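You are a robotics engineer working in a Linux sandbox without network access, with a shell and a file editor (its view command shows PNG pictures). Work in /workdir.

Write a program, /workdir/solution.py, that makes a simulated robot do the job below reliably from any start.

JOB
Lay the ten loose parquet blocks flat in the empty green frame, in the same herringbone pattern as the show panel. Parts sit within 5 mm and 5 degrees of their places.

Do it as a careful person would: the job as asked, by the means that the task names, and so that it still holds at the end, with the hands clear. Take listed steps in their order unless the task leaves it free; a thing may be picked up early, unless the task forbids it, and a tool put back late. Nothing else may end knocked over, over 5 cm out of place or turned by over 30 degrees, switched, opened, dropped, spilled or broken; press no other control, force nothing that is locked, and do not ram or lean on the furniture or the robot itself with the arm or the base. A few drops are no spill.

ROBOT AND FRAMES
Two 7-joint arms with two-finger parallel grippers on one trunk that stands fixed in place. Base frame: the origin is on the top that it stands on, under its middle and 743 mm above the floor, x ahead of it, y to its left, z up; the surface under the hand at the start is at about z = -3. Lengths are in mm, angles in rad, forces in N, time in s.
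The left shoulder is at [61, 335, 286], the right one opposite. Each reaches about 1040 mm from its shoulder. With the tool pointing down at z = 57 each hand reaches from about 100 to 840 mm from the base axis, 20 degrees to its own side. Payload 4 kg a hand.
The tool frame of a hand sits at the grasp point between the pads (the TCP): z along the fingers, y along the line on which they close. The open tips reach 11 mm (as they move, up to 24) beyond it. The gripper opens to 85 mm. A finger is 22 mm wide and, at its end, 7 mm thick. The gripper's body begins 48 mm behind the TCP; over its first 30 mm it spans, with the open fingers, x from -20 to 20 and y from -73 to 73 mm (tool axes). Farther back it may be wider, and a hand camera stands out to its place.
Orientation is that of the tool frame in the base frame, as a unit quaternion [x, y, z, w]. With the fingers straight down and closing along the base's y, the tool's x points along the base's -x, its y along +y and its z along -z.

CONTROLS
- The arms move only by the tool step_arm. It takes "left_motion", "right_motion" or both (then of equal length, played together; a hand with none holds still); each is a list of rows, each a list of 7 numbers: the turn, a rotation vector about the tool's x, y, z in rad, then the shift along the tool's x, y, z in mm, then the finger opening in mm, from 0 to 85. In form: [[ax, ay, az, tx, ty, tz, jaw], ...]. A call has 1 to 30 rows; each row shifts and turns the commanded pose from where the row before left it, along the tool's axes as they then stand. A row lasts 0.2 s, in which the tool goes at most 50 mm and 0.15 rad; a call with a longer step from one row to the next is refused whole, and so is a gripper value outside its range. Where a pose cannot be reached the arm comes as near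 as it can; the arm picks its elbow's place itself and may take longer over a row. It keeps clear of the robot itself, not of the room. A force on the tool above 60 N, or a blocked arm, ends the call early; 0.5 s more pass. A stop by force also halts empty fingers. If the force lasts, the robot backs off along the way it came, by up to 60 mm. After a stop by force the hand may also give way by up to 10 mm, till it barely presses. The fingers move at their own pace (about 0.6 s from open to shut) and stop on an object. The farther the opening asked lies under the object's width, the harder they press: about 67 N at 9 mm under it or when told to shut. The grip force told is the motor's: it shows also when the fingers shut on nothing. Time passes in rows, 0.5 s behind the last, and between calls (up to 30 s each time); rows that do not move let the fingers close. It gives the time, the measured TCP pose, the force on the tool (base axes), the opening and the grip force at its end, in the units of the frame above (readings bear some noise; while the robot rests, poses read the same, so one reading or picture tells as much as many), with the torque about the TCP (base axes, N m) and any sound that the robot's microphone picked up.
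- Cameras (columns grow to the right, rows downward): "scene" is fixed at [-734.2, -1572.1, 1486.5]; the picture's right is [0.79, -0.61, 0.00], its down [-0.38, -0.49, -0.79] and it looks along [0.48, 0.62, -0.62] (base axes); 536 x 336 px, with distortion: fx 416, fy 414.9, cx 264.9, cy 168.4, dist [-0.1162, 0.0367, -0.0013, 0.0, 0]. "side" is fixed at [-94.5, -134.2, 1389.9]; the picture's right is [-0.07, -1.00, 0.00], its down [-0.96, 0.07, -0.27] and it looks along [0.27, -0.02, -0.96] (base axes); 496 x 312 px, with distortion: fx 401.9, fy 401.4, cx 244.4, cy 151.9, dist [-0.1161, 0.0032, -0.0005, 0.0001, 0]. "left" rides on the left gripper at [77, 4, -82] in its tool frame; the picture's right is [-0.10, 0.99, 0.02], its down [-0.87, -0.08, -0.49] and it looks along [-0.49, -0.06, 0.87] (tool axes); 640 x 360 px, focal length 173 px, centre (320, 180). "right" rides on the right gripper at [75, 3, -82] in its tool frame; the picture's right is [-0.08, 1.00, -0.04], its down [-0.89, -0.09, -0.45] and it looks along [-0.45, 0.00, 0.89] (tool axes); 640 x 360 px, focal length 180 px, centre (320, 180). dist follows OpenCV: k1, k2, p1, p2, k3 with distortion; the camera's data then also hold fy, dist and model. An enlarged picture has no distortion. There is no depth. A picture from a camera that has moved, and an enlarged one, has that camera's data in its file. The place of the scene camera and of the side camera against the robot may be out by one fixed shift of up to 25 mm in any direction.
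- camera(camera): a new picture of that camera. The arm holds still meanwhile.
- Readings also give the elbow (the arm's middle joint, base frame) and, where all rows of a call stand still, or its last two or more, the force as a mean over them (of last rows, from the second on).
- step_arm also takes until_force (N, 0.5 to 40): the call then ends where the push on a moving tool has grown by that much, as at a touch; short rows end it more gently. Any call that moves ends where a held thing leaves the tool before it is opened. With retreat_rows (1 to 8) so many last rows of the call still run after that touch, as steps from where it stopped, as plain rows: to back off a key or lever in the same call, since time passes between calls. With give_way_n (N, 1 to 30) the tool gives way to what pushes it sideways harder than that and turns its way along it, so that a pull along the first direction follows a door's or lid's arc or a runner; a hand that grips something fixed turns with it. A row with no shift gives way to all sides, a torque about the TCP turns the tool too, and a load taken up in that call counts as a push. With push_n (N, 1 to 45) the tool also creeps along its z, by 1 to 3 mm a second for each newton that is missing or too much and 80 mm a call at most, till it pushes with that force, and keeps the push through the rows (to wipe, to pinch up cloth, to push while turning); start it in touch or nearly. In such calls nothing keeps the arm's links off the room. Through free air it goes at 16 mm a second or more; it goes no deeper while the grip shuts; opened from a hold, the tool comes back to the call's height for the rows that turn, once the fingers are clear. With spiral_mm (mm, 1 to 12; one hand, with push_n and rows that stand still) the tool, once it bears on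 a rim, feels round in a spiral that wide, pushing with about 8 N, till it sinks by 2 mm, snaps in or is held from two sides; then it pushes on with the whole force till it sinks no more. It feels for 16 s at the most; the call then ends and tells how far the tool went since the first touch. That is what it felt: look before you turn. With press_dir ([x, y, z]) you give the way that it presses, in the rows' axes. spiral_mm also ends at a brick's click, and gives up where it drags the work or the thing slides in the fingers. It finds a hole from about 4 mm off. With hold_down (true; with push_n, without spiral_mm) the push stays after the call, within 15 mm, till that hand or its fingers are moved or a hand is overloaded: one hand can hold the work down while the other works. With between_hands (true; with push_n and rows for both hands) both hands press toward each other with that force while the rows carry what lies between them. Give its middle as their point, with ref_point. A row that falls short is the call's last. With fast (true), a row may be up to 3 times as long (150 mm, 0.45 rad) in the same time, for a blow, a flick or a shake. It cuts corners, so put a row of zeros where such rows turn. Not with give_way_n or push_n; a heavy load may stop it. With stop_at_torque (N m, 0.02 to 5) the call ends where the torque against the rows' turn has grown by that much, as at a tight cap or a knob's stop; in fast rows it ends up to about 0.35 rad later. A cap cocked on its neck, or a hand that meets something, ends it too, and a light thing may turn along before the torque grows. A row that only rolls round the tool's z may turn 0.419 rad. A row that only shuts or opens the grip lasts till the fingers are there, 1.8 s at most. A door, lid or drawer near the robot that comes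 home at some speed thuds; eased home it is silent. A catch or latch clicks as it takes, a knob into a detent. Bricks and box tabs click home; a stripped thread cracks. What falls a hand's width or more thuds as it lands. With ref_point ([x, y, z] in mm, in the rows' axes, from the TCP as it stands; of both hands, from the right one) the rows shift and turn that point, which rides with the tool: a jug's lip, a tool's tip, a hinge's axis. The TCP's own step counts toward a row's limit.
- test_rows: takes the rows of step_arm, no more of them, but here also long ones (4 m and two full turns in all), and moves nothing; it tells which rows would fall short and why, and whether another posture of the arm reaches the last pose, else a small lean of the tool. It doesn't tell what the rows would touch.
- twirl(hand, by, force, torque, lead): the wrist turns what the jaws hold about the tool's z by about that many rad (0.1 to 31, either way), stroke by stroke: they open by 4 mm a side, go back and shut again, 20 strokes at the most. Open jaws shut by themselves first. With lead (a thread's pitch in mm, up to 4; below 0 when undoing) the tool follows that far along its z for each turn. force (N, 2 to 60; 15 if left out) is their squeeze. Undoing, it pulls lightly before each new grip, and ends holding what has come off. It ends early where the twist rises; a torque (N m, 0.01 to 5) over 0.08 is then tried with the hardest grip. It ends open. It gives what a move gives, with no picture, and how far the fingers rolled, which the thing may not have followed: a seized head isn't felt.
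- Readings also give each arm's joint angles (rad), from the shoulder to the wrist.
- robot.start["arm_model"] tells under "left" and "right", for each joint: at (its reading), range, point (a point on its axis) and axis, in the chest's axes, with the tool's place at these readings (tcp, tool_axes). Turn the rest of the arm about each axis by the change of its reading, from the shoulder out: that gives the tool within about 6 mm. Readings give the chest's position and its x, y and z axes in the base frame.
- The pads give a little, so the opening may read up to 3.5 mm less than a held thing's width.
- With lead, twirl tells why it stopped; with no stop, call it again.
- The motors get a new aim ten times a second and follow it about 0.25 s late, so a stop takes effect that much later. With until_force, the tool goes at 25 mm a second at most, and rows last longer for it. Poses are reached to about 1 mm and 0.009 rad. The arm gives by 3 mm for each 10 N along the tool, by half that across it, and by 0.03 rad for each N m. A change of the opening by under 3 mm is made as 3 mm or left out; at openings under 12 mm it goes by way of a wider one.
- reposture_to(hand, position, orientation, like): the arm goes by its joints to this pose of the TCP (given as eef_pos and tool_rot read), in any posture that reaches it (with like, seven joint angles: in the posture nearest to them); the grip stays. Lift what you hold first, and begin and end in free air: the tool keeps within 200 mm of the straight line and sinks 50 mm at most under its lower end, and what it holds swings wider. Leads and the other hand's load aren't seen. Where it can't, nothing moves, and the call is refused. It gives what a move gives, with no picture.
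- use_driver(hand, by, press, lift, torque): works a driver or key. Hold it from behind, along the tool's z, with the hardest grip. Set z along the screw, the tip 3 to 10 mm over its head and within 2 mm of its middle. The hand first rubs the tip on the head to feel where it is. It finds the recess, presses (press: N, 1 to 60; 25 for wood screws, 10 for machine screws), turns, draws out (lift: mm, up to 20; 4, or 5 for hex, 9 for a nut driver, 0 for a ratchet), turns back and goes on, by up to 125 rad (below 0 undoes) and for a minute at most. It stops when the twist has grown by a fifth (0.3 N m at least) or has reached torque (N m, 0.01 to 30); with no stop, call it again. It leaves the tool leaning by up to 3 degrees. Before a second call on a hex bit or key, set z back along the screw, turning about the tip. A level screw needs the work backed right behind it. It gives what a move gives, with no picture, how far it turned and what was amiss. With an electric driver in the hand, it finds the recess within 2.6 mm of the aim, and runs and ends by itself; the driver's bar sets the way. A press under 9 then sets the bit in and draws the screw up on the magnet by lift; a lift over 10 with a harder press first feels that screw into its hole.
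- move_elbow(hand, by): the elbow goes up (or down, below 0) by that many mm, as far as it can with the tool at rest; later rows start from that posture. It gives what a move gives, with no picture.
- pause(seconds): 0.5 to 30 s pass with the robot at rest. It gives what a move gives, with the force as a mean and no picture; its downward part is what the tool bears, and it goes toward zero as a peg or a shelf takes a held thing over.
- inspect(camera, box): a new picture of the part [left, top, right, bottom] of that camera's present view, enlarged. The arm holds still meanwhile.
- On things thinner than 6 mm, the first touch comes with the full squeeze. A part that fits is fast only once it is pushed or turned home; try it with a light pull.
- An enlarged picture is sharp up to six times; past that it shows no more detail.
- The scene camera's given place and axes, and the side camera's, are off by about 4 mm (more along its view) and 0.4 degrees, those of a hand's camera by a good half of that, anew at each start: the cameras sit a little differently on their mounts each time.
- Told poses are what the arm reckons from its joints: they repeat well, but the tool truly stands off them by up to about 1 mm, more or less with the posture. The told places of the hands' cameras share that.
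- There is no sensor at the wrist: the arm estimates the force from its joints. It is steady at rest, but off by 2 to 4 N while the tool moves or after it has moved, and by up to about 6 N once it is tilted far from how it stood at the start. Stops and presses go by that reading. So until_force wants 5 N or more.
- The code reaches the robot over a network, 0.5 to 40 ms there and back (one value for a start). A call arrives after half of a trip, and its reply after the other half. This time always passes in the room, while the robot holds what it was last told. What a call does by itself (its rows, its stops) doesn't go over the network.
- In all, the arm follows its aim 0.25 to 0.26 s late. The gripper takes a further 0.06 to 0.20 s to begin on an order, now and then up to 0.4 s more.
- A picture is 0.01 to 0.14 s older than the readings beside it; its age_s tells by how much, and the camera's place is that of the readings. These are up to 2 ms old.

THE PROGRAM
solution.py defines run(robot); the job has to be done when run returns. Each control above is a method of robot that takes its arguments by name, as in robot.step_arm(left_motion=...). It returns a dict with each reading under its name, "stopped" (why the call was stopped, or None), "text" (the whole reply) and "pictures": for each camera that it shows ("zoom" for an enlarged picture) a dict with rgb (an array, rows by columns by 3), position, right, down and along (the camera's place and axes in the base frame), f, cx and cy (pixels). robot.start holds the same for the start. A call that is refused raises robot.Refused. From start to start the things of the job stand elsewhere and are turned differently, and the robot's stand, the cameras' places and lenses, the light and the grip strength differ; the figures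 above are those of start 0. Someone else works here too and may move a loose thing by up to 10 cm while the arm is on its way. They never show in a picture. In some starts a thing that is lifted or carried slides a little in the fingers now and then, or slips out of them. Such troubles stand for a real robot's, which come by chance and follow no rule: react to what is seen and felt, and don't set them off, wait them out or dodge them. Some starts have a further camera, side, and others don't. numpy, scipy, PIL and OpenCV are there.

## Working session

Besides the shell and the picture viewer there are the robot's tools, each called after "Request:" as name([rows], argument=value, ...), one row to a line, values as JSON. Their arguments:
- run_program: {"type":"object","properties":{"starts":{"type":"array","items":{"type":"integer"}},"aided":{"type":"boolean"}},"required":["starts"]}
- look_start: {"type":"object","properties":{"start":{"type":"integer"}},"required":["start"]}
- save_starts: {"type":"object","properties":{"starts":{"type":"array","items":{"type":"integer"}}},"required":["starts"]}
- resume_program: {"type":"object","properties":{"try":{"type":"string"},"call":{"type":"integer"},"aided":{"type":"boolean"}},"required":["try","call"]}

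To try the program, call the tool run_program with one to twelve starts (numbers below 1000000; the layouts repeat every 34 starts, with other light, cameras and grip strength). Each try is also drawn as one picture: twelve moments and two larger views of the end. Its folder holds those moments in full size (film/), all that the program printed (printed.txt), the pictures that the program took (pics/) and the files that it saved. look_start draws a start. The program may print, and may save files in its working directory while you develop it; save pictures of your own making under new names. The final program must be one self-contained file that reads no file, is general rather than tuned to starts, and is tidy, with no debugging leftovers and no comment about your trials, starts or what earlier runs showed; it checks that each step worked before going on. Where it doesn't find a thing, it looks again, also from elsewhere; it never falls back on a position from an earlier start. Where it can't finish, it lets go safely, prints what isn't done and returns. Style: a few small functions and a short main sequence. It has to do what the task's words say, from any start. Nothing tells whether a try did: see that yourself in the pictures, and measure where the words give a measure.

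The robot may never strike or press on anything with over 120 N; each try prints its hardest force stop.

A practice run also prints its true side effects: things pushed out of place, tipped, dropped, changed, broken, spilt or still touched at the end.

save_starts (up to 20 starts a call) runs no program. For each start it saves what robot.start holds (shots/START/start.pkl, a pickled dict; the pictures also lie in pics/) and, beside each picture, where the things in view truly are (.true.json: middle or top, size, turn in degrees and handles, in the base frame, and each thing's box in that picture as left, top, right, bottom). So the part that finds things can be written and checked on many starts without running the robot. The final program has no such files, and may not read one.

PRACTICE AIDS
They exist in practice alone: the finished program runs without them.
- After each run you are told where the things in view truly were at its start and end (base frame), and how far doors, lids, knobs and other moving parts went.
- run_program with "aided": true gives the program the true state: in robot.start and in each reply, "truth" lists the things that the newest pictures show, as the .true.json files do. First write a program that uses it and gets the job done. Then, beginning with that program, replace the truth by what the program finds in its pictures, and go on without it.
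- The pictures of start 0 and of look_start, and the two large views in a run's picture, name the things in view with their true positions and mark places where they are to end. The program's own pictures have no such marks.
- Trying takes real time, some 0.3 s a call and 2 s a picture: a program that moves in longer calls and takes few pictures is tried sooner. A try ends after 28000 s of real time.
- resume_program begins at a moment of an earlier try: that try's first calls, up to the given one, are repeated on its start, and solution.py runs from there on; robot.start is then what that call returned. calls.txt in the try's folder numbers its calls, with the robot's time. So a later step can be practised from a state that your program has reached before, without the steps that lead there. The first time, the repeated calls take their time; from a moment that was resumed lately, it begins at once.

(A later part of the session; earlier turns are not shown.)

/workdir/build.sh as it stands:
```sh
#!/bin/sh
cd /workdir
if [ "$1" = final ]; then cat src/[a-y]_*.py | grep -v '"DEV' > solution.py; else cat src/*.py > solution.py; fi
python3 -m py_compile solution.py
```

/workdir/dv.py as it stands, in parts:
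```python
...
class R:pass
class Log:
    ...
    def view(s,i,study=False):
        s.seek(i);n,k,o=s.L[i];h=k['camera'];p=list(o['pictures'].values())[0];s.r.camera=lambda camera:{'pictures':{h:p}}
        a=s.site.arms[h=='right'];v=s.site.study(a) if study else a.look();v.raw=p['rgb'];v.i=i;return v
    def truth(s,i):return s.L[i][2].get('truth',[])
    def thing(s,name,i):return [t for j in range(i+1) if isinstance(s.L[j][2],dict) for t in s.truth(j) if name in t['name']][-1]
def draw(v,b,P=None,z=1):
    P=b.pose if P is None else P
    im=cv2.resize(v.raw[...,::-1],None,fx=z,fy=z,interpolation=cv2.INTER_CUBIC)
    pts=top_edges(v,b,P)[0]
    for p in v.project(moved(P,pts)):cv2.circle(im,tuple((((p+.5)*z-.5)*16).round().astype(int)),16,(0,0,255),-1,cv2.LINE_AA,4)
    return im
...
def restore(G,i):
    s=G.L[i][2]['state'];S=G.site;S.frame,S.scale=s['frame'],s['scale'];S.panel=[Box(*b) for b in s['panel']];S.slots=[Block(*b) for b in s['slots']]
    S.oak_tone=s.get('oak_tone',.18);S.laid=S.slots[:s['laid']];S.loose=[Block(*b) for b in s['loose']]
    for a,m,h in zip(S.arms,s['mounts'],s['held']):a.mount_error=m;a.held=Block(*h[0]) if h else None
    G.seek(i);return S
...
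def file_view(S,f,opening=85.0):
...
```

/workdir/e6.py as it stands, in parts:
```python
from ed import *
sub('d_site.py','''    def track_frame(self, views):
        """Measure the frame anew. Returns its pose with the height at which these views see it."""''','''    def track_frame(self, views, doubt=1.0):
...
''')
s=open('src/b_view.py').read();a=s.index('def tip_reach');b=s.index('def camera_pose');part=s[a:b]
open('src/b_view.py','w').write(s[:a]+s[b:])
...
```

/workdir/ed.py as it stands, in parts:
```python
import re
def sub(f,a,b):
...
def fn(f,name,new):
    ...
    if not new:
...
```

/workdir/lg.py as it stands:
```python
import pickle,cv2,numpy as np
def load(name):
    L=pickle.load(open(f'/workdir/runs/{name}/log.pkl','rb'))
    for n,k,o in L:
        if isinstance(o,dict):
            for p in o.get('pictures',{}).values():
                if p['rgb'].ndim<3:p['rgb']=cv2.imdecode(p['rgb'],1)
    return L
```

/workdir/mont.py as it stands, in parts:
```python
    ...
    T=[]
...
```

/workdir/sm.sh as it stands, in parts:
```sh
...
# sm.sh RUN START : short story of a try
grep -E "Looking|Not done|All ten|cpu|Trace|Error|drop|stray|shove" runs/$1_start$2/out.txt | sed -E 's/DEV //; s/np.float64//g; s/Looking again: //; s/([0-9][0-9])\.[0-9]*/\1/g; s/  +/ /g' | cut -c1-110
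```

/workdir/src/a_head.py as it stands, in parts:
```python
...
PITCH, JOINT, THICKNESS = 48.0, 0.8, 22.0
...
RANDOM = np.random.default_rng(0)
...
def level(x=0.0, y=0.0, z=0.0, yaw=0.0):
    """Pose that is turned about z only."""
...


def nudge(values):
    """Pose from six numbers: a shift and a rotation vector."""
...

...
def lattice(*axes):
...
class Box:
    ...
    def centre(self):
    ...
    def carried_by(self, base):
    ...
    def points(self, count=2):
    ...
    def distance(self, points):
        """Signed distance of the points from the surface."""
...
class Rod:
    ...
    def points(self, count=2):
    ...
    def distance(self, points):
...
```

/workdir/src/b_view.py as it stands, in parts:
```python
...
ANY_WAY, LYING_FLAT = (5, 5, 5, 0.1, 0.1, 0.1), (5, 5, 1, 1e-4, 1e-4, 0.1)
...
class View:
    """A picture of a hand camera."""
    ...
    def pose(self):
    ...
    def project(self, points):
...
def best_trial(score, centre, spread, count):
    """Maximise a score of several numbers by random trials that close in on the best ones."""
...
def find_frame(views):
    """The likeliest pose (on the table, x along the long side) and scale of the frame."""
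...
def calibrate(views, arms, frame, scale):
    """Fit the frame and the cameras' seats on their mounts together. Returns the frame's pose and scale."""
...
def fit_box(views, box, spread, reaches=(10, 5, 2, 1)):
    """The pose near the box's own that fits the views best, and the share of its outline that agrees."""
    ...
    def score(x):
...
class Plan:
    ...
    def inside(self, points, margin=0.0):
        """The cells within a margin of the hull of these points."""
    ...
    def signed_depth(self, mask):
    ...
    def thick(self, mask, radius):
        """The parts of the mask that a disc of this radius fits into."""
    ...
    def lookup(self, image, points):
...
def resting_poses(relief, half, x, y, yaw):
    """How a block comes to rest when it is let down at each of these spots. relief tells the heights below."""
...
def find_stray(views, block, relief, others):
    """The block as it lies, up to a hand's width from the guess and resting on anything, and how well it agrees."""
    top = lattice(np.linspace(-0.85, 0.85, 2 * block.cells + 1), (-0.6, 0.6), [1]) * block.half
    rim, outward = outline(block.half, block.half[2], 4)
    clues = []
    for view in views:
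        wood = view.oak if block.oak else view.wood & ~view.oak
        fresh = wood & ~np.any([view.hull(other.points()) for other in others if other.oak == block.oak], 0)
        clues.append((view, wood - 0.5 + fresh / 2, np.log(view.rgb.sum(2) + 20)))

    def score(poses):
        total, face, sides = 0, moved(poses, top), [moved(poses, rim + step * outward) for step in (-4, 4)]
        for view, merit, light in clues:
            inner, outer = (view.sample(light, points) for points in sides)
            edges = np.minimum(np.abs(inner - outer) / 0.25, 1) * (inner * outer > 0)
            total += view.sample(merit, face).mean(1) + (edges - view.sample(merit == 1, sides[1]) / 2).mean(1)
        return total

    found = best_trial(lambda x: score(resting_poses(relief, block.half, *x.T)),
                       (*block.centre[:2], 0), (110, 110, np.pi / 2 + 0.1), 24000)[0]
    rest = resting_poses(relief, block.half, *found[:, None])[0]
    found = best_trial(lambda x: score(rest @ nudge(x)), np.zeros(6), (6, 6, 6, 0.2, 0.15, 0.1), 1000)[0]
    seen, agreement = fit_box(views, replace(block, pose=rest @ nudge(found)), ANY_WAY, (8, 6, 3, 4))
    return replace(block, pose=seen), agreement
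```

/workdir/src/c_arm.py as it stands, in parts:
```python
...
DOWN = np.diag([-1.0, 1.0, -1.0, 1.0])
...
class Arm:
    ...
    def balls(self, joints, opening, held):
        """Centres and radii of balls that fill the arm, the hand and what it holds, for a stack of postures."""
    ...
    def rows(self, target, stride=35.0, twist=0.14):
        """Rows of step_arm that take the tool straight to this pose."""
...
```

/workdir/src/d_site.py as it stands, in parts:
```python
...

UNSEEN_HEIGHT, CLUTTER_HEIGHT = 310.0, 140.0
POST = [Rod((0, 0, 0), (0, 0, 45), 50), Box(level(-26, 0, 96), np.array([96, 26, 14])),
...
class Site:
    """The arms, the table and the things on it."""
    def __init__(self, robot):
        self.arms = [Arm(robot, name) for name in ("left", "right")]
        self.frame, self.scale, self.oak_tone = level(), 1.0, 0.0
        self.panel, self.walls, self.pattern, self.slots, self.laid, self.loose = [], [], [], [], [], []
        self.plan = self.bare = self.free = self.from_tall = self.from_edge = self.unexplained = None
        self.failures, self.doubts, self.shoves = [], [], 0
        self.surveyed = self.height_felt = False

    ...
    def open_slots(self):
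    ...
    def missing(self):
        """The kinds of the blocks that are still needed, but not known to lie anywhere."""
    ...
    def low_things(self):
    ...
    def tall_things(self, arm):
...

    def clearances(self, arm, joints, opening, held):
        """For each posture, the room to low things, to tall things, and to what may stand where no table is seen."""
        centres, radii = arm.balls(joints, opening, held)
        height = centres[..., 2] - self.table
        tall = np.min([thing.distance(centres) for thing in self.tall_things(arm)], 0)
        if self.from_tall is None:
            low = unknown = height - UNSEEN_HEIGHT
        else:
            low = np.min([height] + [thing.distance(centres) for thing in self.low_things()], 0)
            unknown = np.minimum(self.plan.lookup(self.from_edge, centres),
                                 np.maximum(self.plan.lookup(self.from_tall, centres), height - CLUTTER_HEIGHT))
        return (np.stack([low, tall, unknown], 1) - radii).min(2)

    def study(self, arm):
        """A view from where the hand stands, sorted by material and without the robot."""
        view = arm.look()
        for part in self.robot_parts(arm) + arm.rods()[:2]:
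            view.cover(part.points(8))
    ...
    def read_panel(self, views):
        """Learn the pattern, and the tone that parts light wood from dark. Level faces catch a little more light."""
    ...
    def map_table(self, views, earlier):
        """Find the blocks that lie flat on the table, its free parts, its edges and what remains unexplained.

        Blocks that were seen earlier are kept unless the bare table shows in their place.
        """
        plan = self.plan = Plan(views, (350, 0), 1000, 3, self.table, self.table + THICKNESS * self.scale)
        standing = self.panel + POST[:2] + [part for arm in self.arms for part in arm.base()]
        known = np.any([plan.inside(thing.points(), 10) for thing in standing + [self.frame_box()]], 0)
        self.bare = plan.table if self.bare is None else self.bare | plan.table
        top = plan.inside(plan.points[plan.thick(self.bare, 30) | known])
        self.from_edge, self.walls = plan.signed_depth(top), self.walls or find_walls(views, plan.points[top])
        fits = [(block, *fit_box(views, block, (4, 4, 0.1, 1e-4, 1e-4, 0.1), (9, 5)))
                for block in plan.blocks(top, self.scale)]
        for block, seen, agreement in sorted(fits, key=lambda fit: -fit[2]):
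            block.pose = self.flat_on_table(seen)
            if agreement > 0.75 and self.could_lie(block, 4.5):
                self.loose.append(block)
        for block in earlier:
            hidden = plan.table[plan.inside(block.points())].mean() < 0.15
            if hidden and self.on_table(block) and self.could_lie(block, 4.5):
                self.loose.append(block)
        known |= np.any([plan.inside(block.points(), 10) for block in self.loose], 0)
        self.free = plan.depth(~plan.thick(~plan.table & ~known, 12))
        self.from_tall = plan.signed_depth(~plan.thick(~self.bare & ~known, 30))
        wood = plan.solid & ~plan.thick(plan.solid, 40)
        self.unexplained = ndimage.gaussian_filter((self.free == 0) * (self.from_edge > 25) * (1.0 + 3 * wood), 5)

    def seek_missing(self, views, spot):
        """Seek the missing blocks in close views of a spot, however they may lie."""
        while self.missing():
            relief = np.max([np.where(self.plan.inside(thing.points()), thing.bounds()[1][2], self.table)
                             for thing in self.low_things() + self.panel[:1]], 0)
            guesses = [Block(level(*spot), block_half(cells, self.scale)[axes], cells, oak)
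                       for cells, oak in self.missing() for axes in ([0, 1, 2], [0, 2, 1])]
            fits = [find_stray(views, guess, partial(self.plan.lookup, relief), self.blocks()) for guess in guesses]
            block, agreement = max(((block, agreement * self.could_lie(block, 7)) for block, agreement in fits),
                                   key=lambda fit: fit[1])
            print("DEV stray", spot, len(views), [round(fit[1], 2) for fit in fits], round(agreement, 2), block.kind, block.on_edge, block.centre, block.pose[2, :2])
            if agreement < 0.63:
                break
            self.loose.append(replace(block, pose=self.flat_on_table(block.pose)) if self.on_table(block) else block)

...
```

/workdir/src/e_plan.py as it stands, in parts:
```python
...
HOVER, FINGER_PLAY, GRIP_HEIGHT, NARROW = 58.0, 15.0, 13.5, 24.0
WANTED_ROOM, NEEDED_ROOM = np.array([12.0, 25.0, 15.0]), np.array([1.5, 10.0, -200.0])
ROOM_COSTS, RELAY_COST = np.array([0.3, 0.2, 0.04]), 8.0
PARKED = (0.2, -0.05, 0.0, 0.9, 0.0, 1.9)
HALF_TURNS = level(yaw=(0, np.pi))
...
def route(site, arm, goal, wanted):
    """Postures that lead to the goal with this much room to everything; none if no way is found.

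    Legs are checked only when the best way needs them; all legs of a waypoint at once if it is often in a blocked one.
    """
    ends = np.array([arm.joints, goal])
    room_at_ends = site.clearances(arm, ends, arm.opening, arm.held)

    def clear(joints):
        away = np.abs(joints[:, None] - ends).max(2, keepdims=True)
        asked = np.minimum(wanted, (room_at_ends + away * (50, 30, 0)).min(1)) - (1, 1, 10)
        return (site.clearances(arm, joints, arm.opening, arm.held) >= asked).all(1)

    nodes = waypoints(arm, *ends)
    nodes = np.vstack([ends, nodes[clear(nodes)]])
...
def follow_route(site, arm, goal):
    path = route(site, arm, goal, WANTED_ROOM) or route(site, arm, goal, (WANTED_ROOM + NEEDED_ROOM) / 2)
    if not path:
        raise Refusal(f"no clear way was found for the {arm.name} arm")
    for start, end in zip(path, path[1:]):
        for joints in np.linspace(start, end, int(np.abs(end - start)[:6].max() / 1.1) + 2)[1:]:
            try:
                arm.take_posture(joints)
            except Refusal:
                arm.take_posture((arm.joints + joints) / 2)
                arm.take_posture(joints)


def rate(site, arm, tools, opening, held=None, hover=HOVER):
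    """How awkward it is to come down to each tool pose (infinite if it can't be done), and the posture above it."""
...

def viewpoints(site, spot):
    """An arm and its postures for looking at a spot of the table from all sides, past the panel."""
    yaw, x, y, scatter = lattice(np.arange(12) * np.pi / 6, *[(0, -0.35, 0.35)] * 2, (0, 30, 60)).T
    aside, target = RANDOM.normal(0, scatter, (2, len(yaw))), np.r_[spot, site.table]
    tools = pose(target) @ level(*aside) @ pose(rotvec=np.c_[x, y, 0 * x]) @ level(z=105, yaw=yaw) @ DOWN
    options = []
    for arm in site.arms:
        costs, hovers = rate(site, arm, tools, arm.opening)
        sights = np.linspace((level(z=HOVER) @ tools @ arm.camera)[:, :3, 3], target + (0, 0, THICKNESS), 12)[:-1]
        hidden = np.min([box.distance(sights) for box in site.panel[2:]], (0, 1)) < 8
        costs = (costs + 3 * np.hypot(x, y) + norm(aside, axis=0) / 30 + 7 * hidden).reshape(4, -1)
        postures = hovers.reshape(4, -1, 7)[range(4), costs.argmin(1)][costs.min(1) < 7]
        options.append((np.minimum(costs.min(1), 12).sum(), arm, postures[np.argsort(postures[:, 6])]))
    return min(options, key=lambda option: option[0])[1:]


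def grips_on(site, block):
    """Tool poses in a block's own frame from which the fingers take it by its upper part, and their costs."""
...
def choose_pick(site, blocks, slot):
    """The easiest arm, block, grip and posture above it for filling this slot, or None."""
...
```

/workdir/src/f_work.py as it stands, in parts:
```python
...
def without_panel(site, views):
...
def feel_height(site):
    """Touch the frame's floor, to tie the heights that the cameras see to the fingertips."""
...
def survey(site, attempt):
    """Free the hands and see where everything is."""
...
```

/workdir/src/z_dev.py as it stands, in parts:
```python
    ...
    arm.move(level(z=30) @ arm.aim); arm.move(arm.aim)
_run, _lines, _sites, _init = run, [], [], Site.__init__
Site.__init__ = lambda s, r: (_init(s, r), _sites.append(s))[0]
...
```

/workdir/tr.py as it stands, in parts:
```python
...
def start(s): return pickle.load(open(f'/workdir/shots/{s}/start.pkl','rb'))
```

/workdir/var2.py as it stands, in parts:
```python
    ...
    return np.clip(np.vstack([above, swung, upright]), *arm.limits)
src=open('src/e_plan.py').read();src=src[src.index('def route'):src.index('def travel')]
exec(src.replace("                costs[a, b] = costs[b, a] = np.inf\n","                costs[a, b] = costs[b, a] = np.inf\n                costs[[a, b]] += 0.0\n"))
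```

View /workdir/v/a.png

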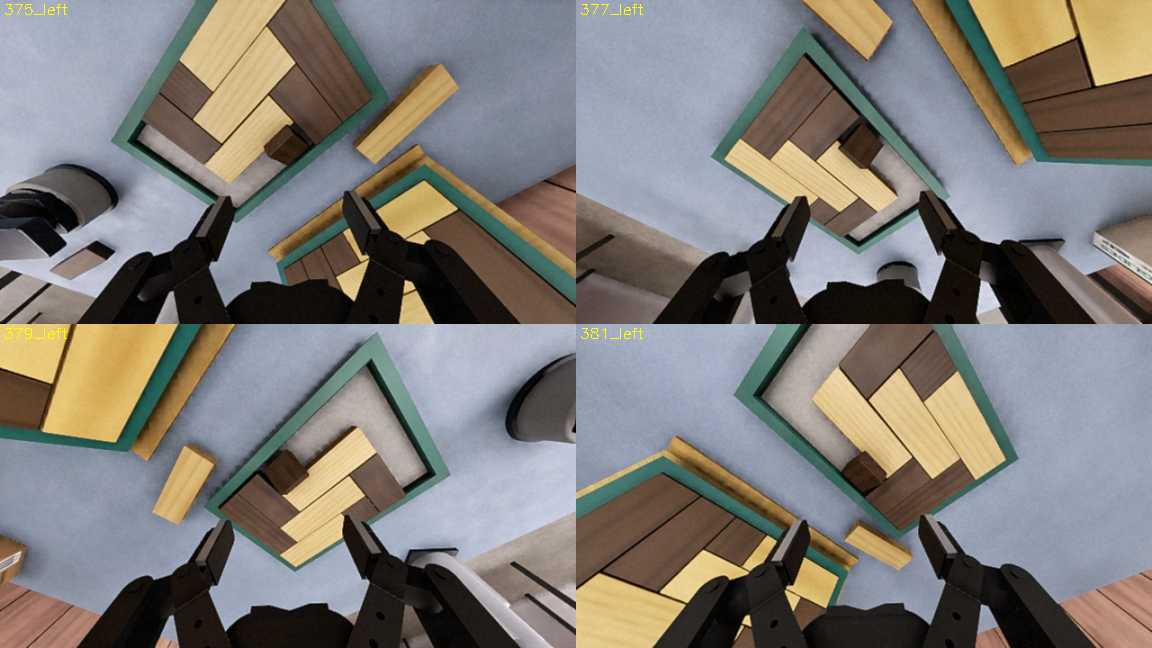

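```bash
cd /workdir; cat >> dv.py <<'E'
def file_site(name):
    fs=sorted(glob.glob(f'runs/{name}/pics/*.png'),key=lambda f:int(os.path.basename(f).split('_')[0]))
    r=R();r.start=pickle.load(open(f'shots/{name.split("start")[1]}/start.pkl','rb'));S=Site(r);V=[];Z=[]
    fs=[f for f in fs if '/000_' not in f]
    for f,z in zip(fs[:12:2],fs[1:12:2]):
        V.append(file_view(S,f));p=json.load(open(z[:-4]+'.json'));p['rgb']=cv2.imread(z)[...,::-1].copy();Z.append(View(p,V[-1].arm))
    S.frame,S.scale=find_frame(V)
    for W in (V,Z):S.frame,S.scale=calibrate(W,S.arms,S.frame,S.scale)
    S.read_panel(V);return S,V,{int(os.path.basename(f).split('_')[0]):f for f in fs}
E
python3 - <<'E'
from ed import *
sub('d_site.py',"310.0, 140.0","310.0, 170.0")
fn('d_site.py','clearances','''
    def clearances(self, arm, joints, opening, held):
        """For each posture, the room to low things, to tall things, to the table's edge and to clutter.

        Clutter is whatever may stand where no bare table has been seen.
        """
        centres, radii = arm.balls(joints, opening, held)
        height = centres[..., 2] - self.table
        tall = np.min([thing.distance(centres) for thing in self.tall_things(arm)], 0)
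        if self.from_clutter is None:
            low = edge = clutter = height - UNSEEN_HEIGHT
        else:
            low = np.min([height] + [thing.distance(centres) for thing in self.low_things()], 0)
            edge = self.plan.lookup(self.from_edge, centres)
            clutter = np.maximum(self.plan.lookup(self.from_clutter, centres), height - CLUTTER_HEIGHT)
        return (np.stack([low, tall, edge, clutter], 1) - radii).min(2)
''')
sub('d_site.py',"self.from_tall = plan.signed_depth(~plan.thick(~self.bare & ~known, 30))","self.from_clutter = plan.signed_depth(~(plan.thick(~self.bare & ~known, 30) & (self.from_edge > 15)))")
sub('d_site.py',"self.from_tall","self.from_clutter")
sub('e_plan.py',"""WANTED_ROOM, NEEDED_ROOM = np.array([12.0, 25.0, 15.0]), np.array([1.5, 10.0, -200.0])
ROOM_COSTS, RELAY_COST = np.array([0.3, 0.2, 0.04]), 8.0
""","""WANTED_ROOM, SCANT_ROOM, NEEDED_ROOM = np.array([(12, 25, 15, 20), (7, 17, -90, 12), (1.5, 10, -200, 0)])
ROOM_COSTS, RELAY_COST = np.array([0.3, 0.2, 0.04, 0.1]), 8.0
""")
sub('e_plan.py',"(room_at_ends + away * (50, 30, 0)).min(1)) - (1, 1, 10)","(room_at_ends + away * (50, 30, 0, 30)).min(1)) - (1, 1, 10, 5)")
sub('e_plan.py',"(WANTED_ROOM + NEEDED_ROOM) / 2","SCANT_ROOM")
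E
cat > t69.py <<'E'
# clutter maps + pickability of every block at the start, for all layouts with logs
exec(open('dv.py').read())
import builtins
P=builtins.print
def print(*a):pass
ds={}
for d in sorted(glob.glob('runs/01[1-4]_start*')+glob.glob('runs/02[01]_start*')):
    if os.path.exists(d+'/log.pkl'):ds[int(d[14:])%34]=d
P(sorted(ds))
for l in sorted(ds)[int(sys.argv[1])::2]:
    G=Log(ds[l][5:]);cams=[i for i in G.pics if G.L[i][0]=='camera'];S=restore(G,cams[7]);S.loose=[];S.laid=[]
    for a in S.arms:a.held=None
    V=without_panel(S,[G.view(i,True) for i in cams[:6]]);S.map_table(V,[])
    for a in S.arms:a.reading=dict(a.reading);a.reading[a.name+'_joint angles']=np.r_[PARKED,0]
    bad=[]
    for b in S.loose:
        slot=[s for s in S.slots if s.kind==b.kind][0]
        if S.plan.lookup(S.from_clutter,b.centre)<150:
            ok=[]
            for NEEDED_ROOM[3] in (-200,0):ok.append(bool(choose_pick(S,[b],slot)))
            if ok[0]!=ok[1]:bad.append(b.centre[:2].round())
    im=np.dstack([S.bare*120,S.bare*120,(S.from_clutter<0)*255]).astype(np.uint8)
    for b in S.loose:im[S.plan.inside(b.points())]=(0,255,255)
    seen=[]
    for t in {t['name']:t for i in cams[:6] for t in G.truth(i) if 'carton' in t['name']}.values():
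        B=Box(level(*t['centre'],np.radians(t['yaw'])),np.array(t['size'])/2);m=S.plan.inside(B.points());im[m,0]=255;seen.append((t['size'][2],float(S.from_clutter[m].max().round())))
    cv2.imwrite(f'v/cl{l:02d}.png',im[110:600][::-1,::-1]);P(l,len(S.loose),bad,seen)
E
(python3 t69.py 0 > o0.txt 2>&1 & python3 t69.py 1 > o1.txt 2>&1; wait); cat o0.txt; tail -n +2 o1.txt; python3 mont.py v/a.png 6 0.33 v/cl*.png
```

```text
[0, 1, 2, 3, 4, 5, 6, 7, 8, 9, 10, 11, 12, 13, 14, 15, 16, 17, 18, 19, 20, 21, 22, 23, 24, 25, 26, 27, 28, 29, 30]
0 10 [] []
2 10 [] []
4 9 [] []
6 10 [] []
8 10 [] []
10 10 [] []
12 10 [] []
14 10 [] []
16 9 [] []
18 10 [] []
20 10 [] []
22 10 [] []
24 10 [] []
26 10 [] []
28 10 [] []
30 10 [] []
1 10 [] []
3 8 [] []
5 10 [] []
7 10 [] []
9 10 [] []
11 10 [] []
13 10 [] []
15 10 [] []
17 10 [] []
19 10 [] []
21 10 [] []
23 10 [] []
25 10 [] []
27 10 [] []
29 10 [] []
```

Request:
save_starts(starts=[51180])

```text
shots/51180: start.pkl, pics/000_scene.true.json, pics/000_right.true.json, pics/000_left.true.json, pics/000_side.true.json
```

View /workdir/v/a.png

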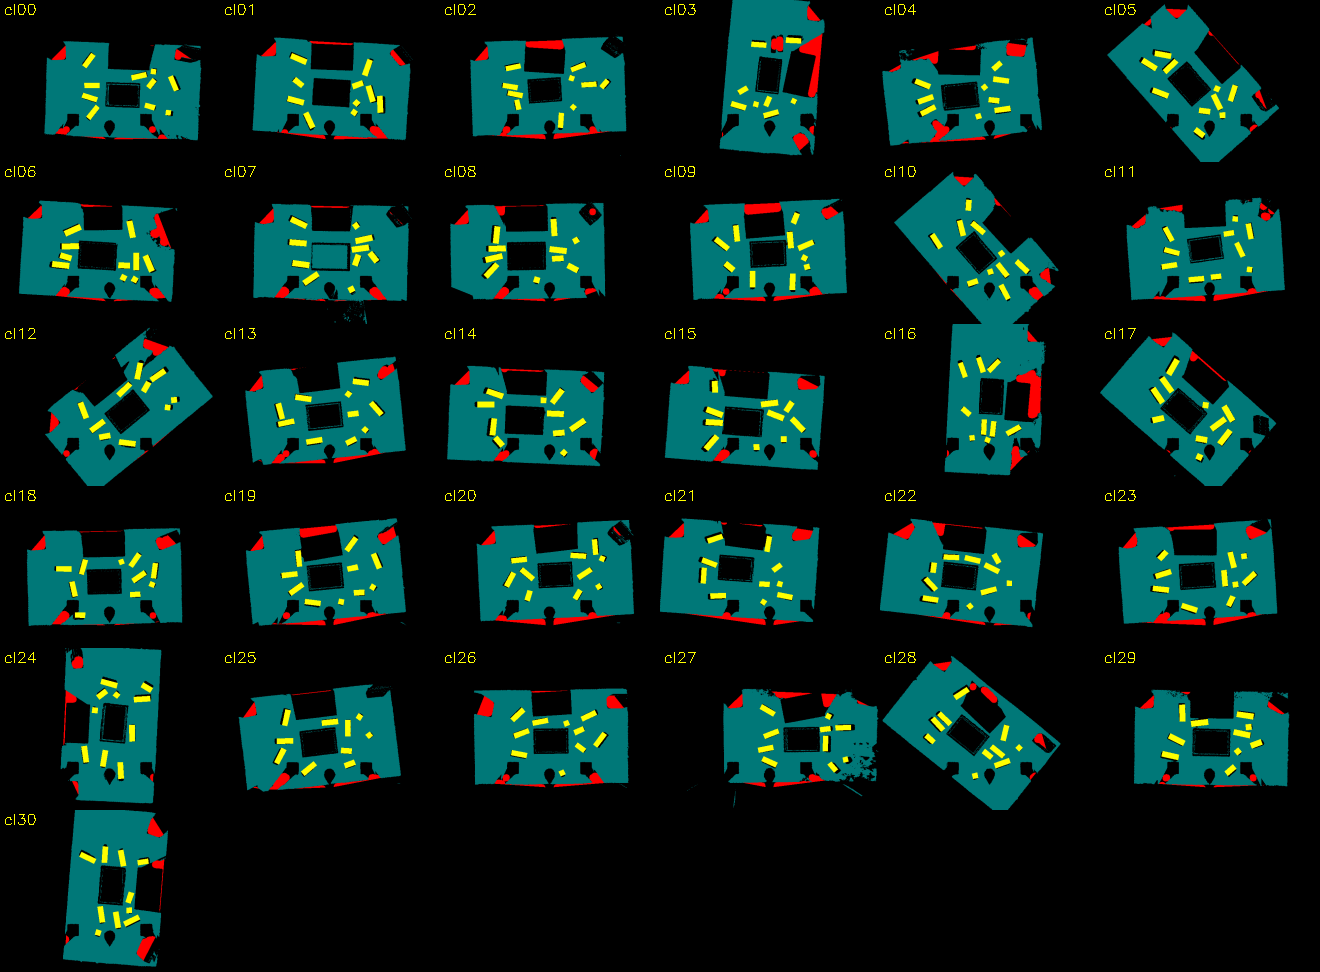

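```bash
cd /workdir; python3 - <<'E'
from ed import *
sub('d_site.py',"        self.from_clutter = plan.signed_depth(~(plan.thick(~self.bare & ~known, 30) & (self.from_edge > 15)))\n",
"""        squared = plan.inside(cv2.boxPoints(cv2.minAreaRect(plan.points[top, :2].astype(np.float32))))
        self.from_clutter = plan.signed_depth(~plan.thick(squared & ~known & ~plan.thick(self.bare, 7), 26))
""")
fn('e_plan.py','viewpoints','''
def viewpoints(site, spot):
    """An arm and its postures for looking at a spot of the table from all sides, past the panel and over clutter."""
    yaw, x, y, scatter = lattice(np.arange(12) * np.pi / 6, *[(0, -0.35, 0.35)] * 2, (0, 30, 60)).T
    aside, target = RANDOM.normal(0, scatter, (2, len(yaw))), np.r_[spot, site.table + THICKNESS]
    lift = 15 if site.plan.lookup(site.from_clutter, target) > 180 else CLUTTER_HEIGHT - 85
    tools = pose(target) @ level(*aside, lift) @ pose(rotvec=np.c_[x, y, 0 * x]) @ level(z=105, yaw=yaw) @ DOWN
    options = []
    for arm in site.arms:
        costs, hovers = rate(site, arm, tools, arm.opening, hover=15)
        sights = np.linspace((tools @ arm.camera)[:, :3, 3], target, 12)[:-1]
        hidden = np.min([box.distance(sights) for box in site.panel[2:]], (0, 1)) < 8
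        costs = (costs + 3 * np.hypot(x, y) + norm(aside, axis=0) / 30 + 7 * hidden).reshape(4, -1)
        postures = hovers.reshape(4, -1, 7)[range(4), costs.argmin(1)][costs.min(1) < 7]
        options.append((np.minimum(costs.min(1), 12).sum(), arm, postures[np.argsort(postures[:, 6])]))
    return min(options, key=lambda option: option[0])[1:]
''')
sub('e_plan.py',"(1.5, 10, -200, 0)])","(1.5, 10, -200, -10)])")
sub('e_plan.py',"0.04, 0.1]","0.04, 0.15]")
E
sed -i 's/;P(l,len(S.loose),bad,seen)/;bad and P(l,len(S.loose),bad,seen)/; s/^P(sorted(ds))//' t69.py
(python3 t69.py 0 > o0.txt 2>&1 & python3 t69.py 1 > o1.txt 2>&1; wait); cat o0.txt o1.txt
cat > t70.py <<'E'
exec(open('dv.py').read())
S,V,F=file_site('022_start51180');S.map_table(without_panel(S,V),[])
def pic(n):
    im=np.dstack([S.bare*120,S.bare*120,(S.from_clutter<0)*255]).astype(np.uint8);cv2.imwrite(f'v/cl{n}.png',im[110:600][::-1,::-1])
pic(90);S.laid=S.slots[:7];S.loose=[]
V=without_panel(S,[file_view(S,F[i]) for i in (359,361,363,367,369,371)]);S.map_table(V,[]);print(S.missing())
C=without_panel(S,[file_view(S,F[i]) for i in (375,377,379,381)]);slot=S.open_slots[0].carried_by(S.frame);print(slot.centre,S.oak_tone)
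for k in range(2):S.seek_missing(C,slot.centre[:2])
S.map_table(V+without_panel(S,[file_view(S,F[i]) for i in (386,388,390,393,401)]),[]);pic(91)
ims=[]
for v in C:
    c=v.project(slot.centre[None])[0].round().astype(int);im=v.raw[...,::-1].copy();m=im.copy();m[v.wood]=(255,0,0);m[v.oak]=(0,0,255)
    ims.append(np.vstack([cv2.resize(x[c[1]-50:c[1]+50,c[0]-50:c[0]+50],None,fx=2.5,fy=2.5) for x in (im,m)]))
cv2.imwrite('v/b.png',np.hstack(ims))
E
python3 t70.py | sed 's/np.float64//g'; python3 mont.py v/a.png 7 0.25 v/cl*.png
```

```text
Counter({(1, False): 1})
[385.68  80.88  12.92] 0.1754924652469807
DEV stray [385.68  80.88] 4 [(0.91), (0.44)] 0.91 (1, False) False [376.32  79.56  24.41] [-0.6   0.01]
```

View /workdir/v/a.png

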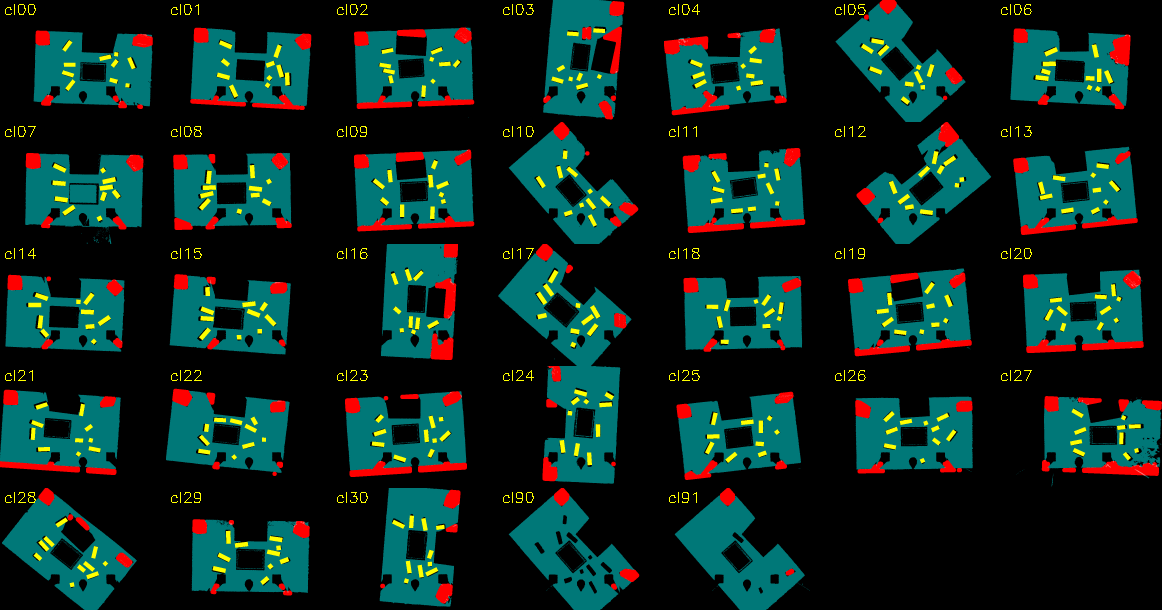

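```bash
cd /workdir; sed -i 's/plan.thick(self.bare, 7), 26)/plan.thick(self.bare, 7), 18)/' src/d_site.py
cat > t71.py <<'E'
exec(open('dv.py').read())
S,V,F=file_site('022_start51180');S.laid=S.slots[:7]
V=without_panel(S,[file_view(S,F[i]) for i in (359,361,363,367,369,371)]);S.map_table(V,[]);L=list(S.loose);slot=S.open_slots[0].carried_by(S.frame);rows=[]
for ids in ((345,347,349,351),(375,377,379,381),(411,414,416,418)):
    C=without_panel(S,[file_view(S,F[i]) for i in ids])
    for k in range(4):S.loose=list(L);S.seek_missing(C,slot.centre[:2]+RANDOM.normal(0,15,2))
    ims=[]
    for v in C:
        c=(v.project(slot.centre[None])[0]*2.5).round().astype(int).clip(125,(1475,775));im=draw(v,S.loose[-1],z=2.5);ims.append(im[c[1]-125:c[1]+125,c[0]-125:c[0]+125])
    rows.append(np.hstack(ims))
cv2.imwrite('v/b.png',np.vstack(rows[:2]))
E
(python3 t69.py 0 > o0.txt 2>&1; python3 t69.py 1 > o1.txt 2>&1) & python3 t71.py | sed -E 's/np.float64//g; s/DEV stray \[[^]]*\]//' | head -8; wait; cat o0.txt o1.txt
```

```text
 4 [(0.57), (0.51)] 0.51 (1, False) True [381.84  85.33  27.93] [ 0.18 -0.05]
 4 [(0.9), (0.52)] 0.9 (1, False) False [375.25  81.7   24.47] [-0.65  0.01]
 4 [(0.58), (0.5)] 0.0 (1, False) False [373.92  80.97  13.75] [-0.28  0.01]
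 4 [(0.58), (0.49)] 0.0 (1, False) False [373.84  80.61  13.08] [-0.24  0.03]
 4 [(0.91), (0.43)] 0.91 (1, False) False [376.33  79.59  24.43] [-0.6   0.01]
 4 [(0.91), (0.41)] 0.91 (1, False) False [376.31  79.57  24.41] [-0.6   0.01]
 4 [(0.91), (0.46)] 0.91 (1, False) False [376.33  79.59  24.43] [-0.6   0.01]
 4 [(0.91), (0.43)] 0.91 (1, False) False [376.33  79.58  24.42] [-0.6   0.01]
```

View /workdir/v/b.png

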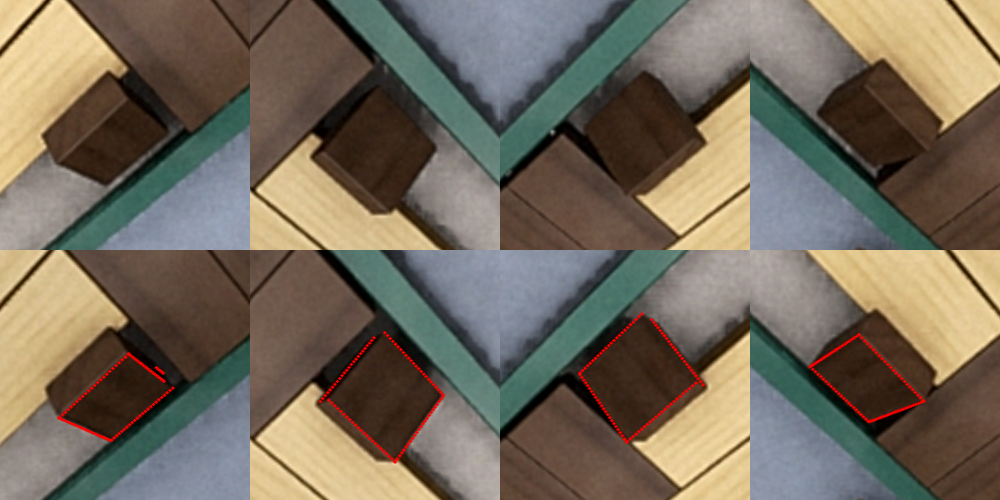

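```bash
cd /workdir; python3 - <<'E'
from ed import *
s=open('src/b_view.py').read()
i=s.index("    found = best_trial(lambda x: score(resting_poses(")
s=s[:i]+'''    best, agreement = block, -1
    for reach, count in ((110, 24000), (25, 4000), (25, 4000)):
        found = best_trial(lambda x: score(resting_poses(relief, block.half, *x.T)),
                           (*best.centre[:2], 0), (reach, reach, np.pi / 2 + 0.1), count)[0]
        rest = resting_poses(relief, block.half, *found[:, None])[0]
        found = best_trial(lambda x: score(rest @ nudge(x)), np.zeros(6), (6, 6, 6, 0.2, 0.15, 0.1), 1000)[0]
        for guess in (rest @ nudge(found), rest):
            seen, share = fit_box(views, replace(block, pose=guess), ANY_WAY, (8, 6, 3, 4))
            if share > agreement:
                best, agreement = replace(block, pose=seen), share
        if not 0.45 < agreement < 0.85:
            break
    return best, agreement


'''
open('src/b_view.py','w').write(s)
E
sed -i 's/for ids in .*/for ids in ((345,347,349,351),):/; s/for k in range(4):S.loose/for k in range(8):S.loose/' t71.py; time python3 t71.py | sed -E 's/np.float64//g; s/DEV stray \[[^]]*\]//'
```

```text
 4 [(0.9), (0.51)] 0.9 (1, False) False [375.27  81.72  24.44] [-0.64  0.01]
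 4 [(0.91), (0.52)] 0.91 (1, False) False [375.22  81.69  24.46] [0.02 0.65]
 4 [(0.9), (0.51)] 0.9 (1, False) False [375.28  81.72  24.45] [-0.65  0.01]
 4 [(0.91), (0.5)] 0.91 (1, False) False [375.23  81.71  24.48] [-0.65  0.01]
 4 [(0.9), (0.5)] 0.9 (1, False) False [375.28  81.72  24.45] [-0.64  0.01]
 4 [(0.9), (0.69)] 0.9 (1, False) False [375.28  81.72  24.45] [-0.64  0.01]
 4 [(0.9), (0.54)] 0.9 (1, False) False [375.28  81.72  24.44] [-0.64  0.01]
 4 [(0.91), (0.5)] 0.91 (1, False) False [375.23  81.7   24.46] [-0.65  0.02]
real	0m32.578s
user	0m33.054s
sys	0m0.760s
```

```bash
cd /workdir; cat b_stray.py | cut -c1-220 | tail -14; timeout 560 python3 b_stray.py a 2>&1 | tail -6 | cut -c1-600
```

```text
    t=max(c['truth'],key=lambda t:t['centre'][2]) if c['truth'] else None
    cells,oak=tblock(t,1).kind if t else (list(S.missing()) or [(3,False)])[0]
    F=[find_stray(V,Block(level(*c['spot']),block_half(cells,S.scale)[ax],cells,oak),partial(S.plan.lookup,relief),S.blocks()) for ax in ([0,1,2],[0,2,1])]
    room=[min(x.distance(b.points(5)).min() for x in S.low_things()) for b,q in F]
    j=np.argmax([q*(m>-7) for (b,q),m in zip(F,room)]);b,q=F[j];q*=room[j]>-7
    if not t:return k,None,q,''
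    e=b.centre-t['centre'];tt=min(t['tilt'],180-t['tilt']);et=np.degrees(np.arccos(min(1,abs(b.pose[2,2-j]))))-tt
    return k,(*e,et),q,f"{b.kind} {j} {[round(float(f[1]),2) for f in F]} tilt {tt}"
if __name__=='__main__' and sys.argv[1]!='x':
    out=Pool(2).map(one,range(len(C)),1)
    for k,e,q,s in out:
        if not e and q>.55:print('false',k,C[k]['name'],C[k]['i'],q)
        if e and (norm(e[:3])>4.5 or abs(e[3])>4 or q<.7):print(k,C[k]['name'],C[k]['i'],np.round(e,1),s)
    E=np.array([e for k,e,q,s in out if e]);print(len(E),'median',np.median(abs(E),0),'p90',np.percentile(abs(E),90,axis=0),'false',np.sort([q for k,e,q,s in out if not e])[::-1][:8])
false 21 011/16 581 0.7216494845360825
24 011/16 768 [0.5 0.3 3.1 6.1] (1, False) 0 [0.85, 0.32] tilt 0
38 011/4 441 [-1.2  2.   1.2 -5.7] (2, False) 1 [0.63, 0.94] tilt 90
61 012/12 400 [ 0.1 -1.5  4.2  5.1] (1, False) 0 [0.92, 0.52] tilt 0
false 80 012/18 105 0.5789473684210527
91 median [0.42 0.33 0.68 0.86] p90 [0.9  0.87 1.63 2.43] false [0.8  0.72 0.58 0.56 0.43 0.43 0.35 0.31]
```

```bash
cd /workdir; python3 - <<'E'
from ed import *
sub('d_site.py',"agreement < 0.63","agreement < 0.7")
sub('z_dev.py',"_run, _lines,","""EXPLORE = 1
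if EXPLORE:
    def work(site):
        survey(site, 0); feel_height(site); Site.missing = lambda s: Counter({(1, True): 1}) + (Counter(x.kind for x in s.open_slots) - Counter(b.kind for b in s.loose))
        for k in range(3):
            try: survey(site, k)
            except Setback as e: print('Looking again:', e)
        return True
_run, _lines,""")
E
./build.sh
```

```text
(no output)
```

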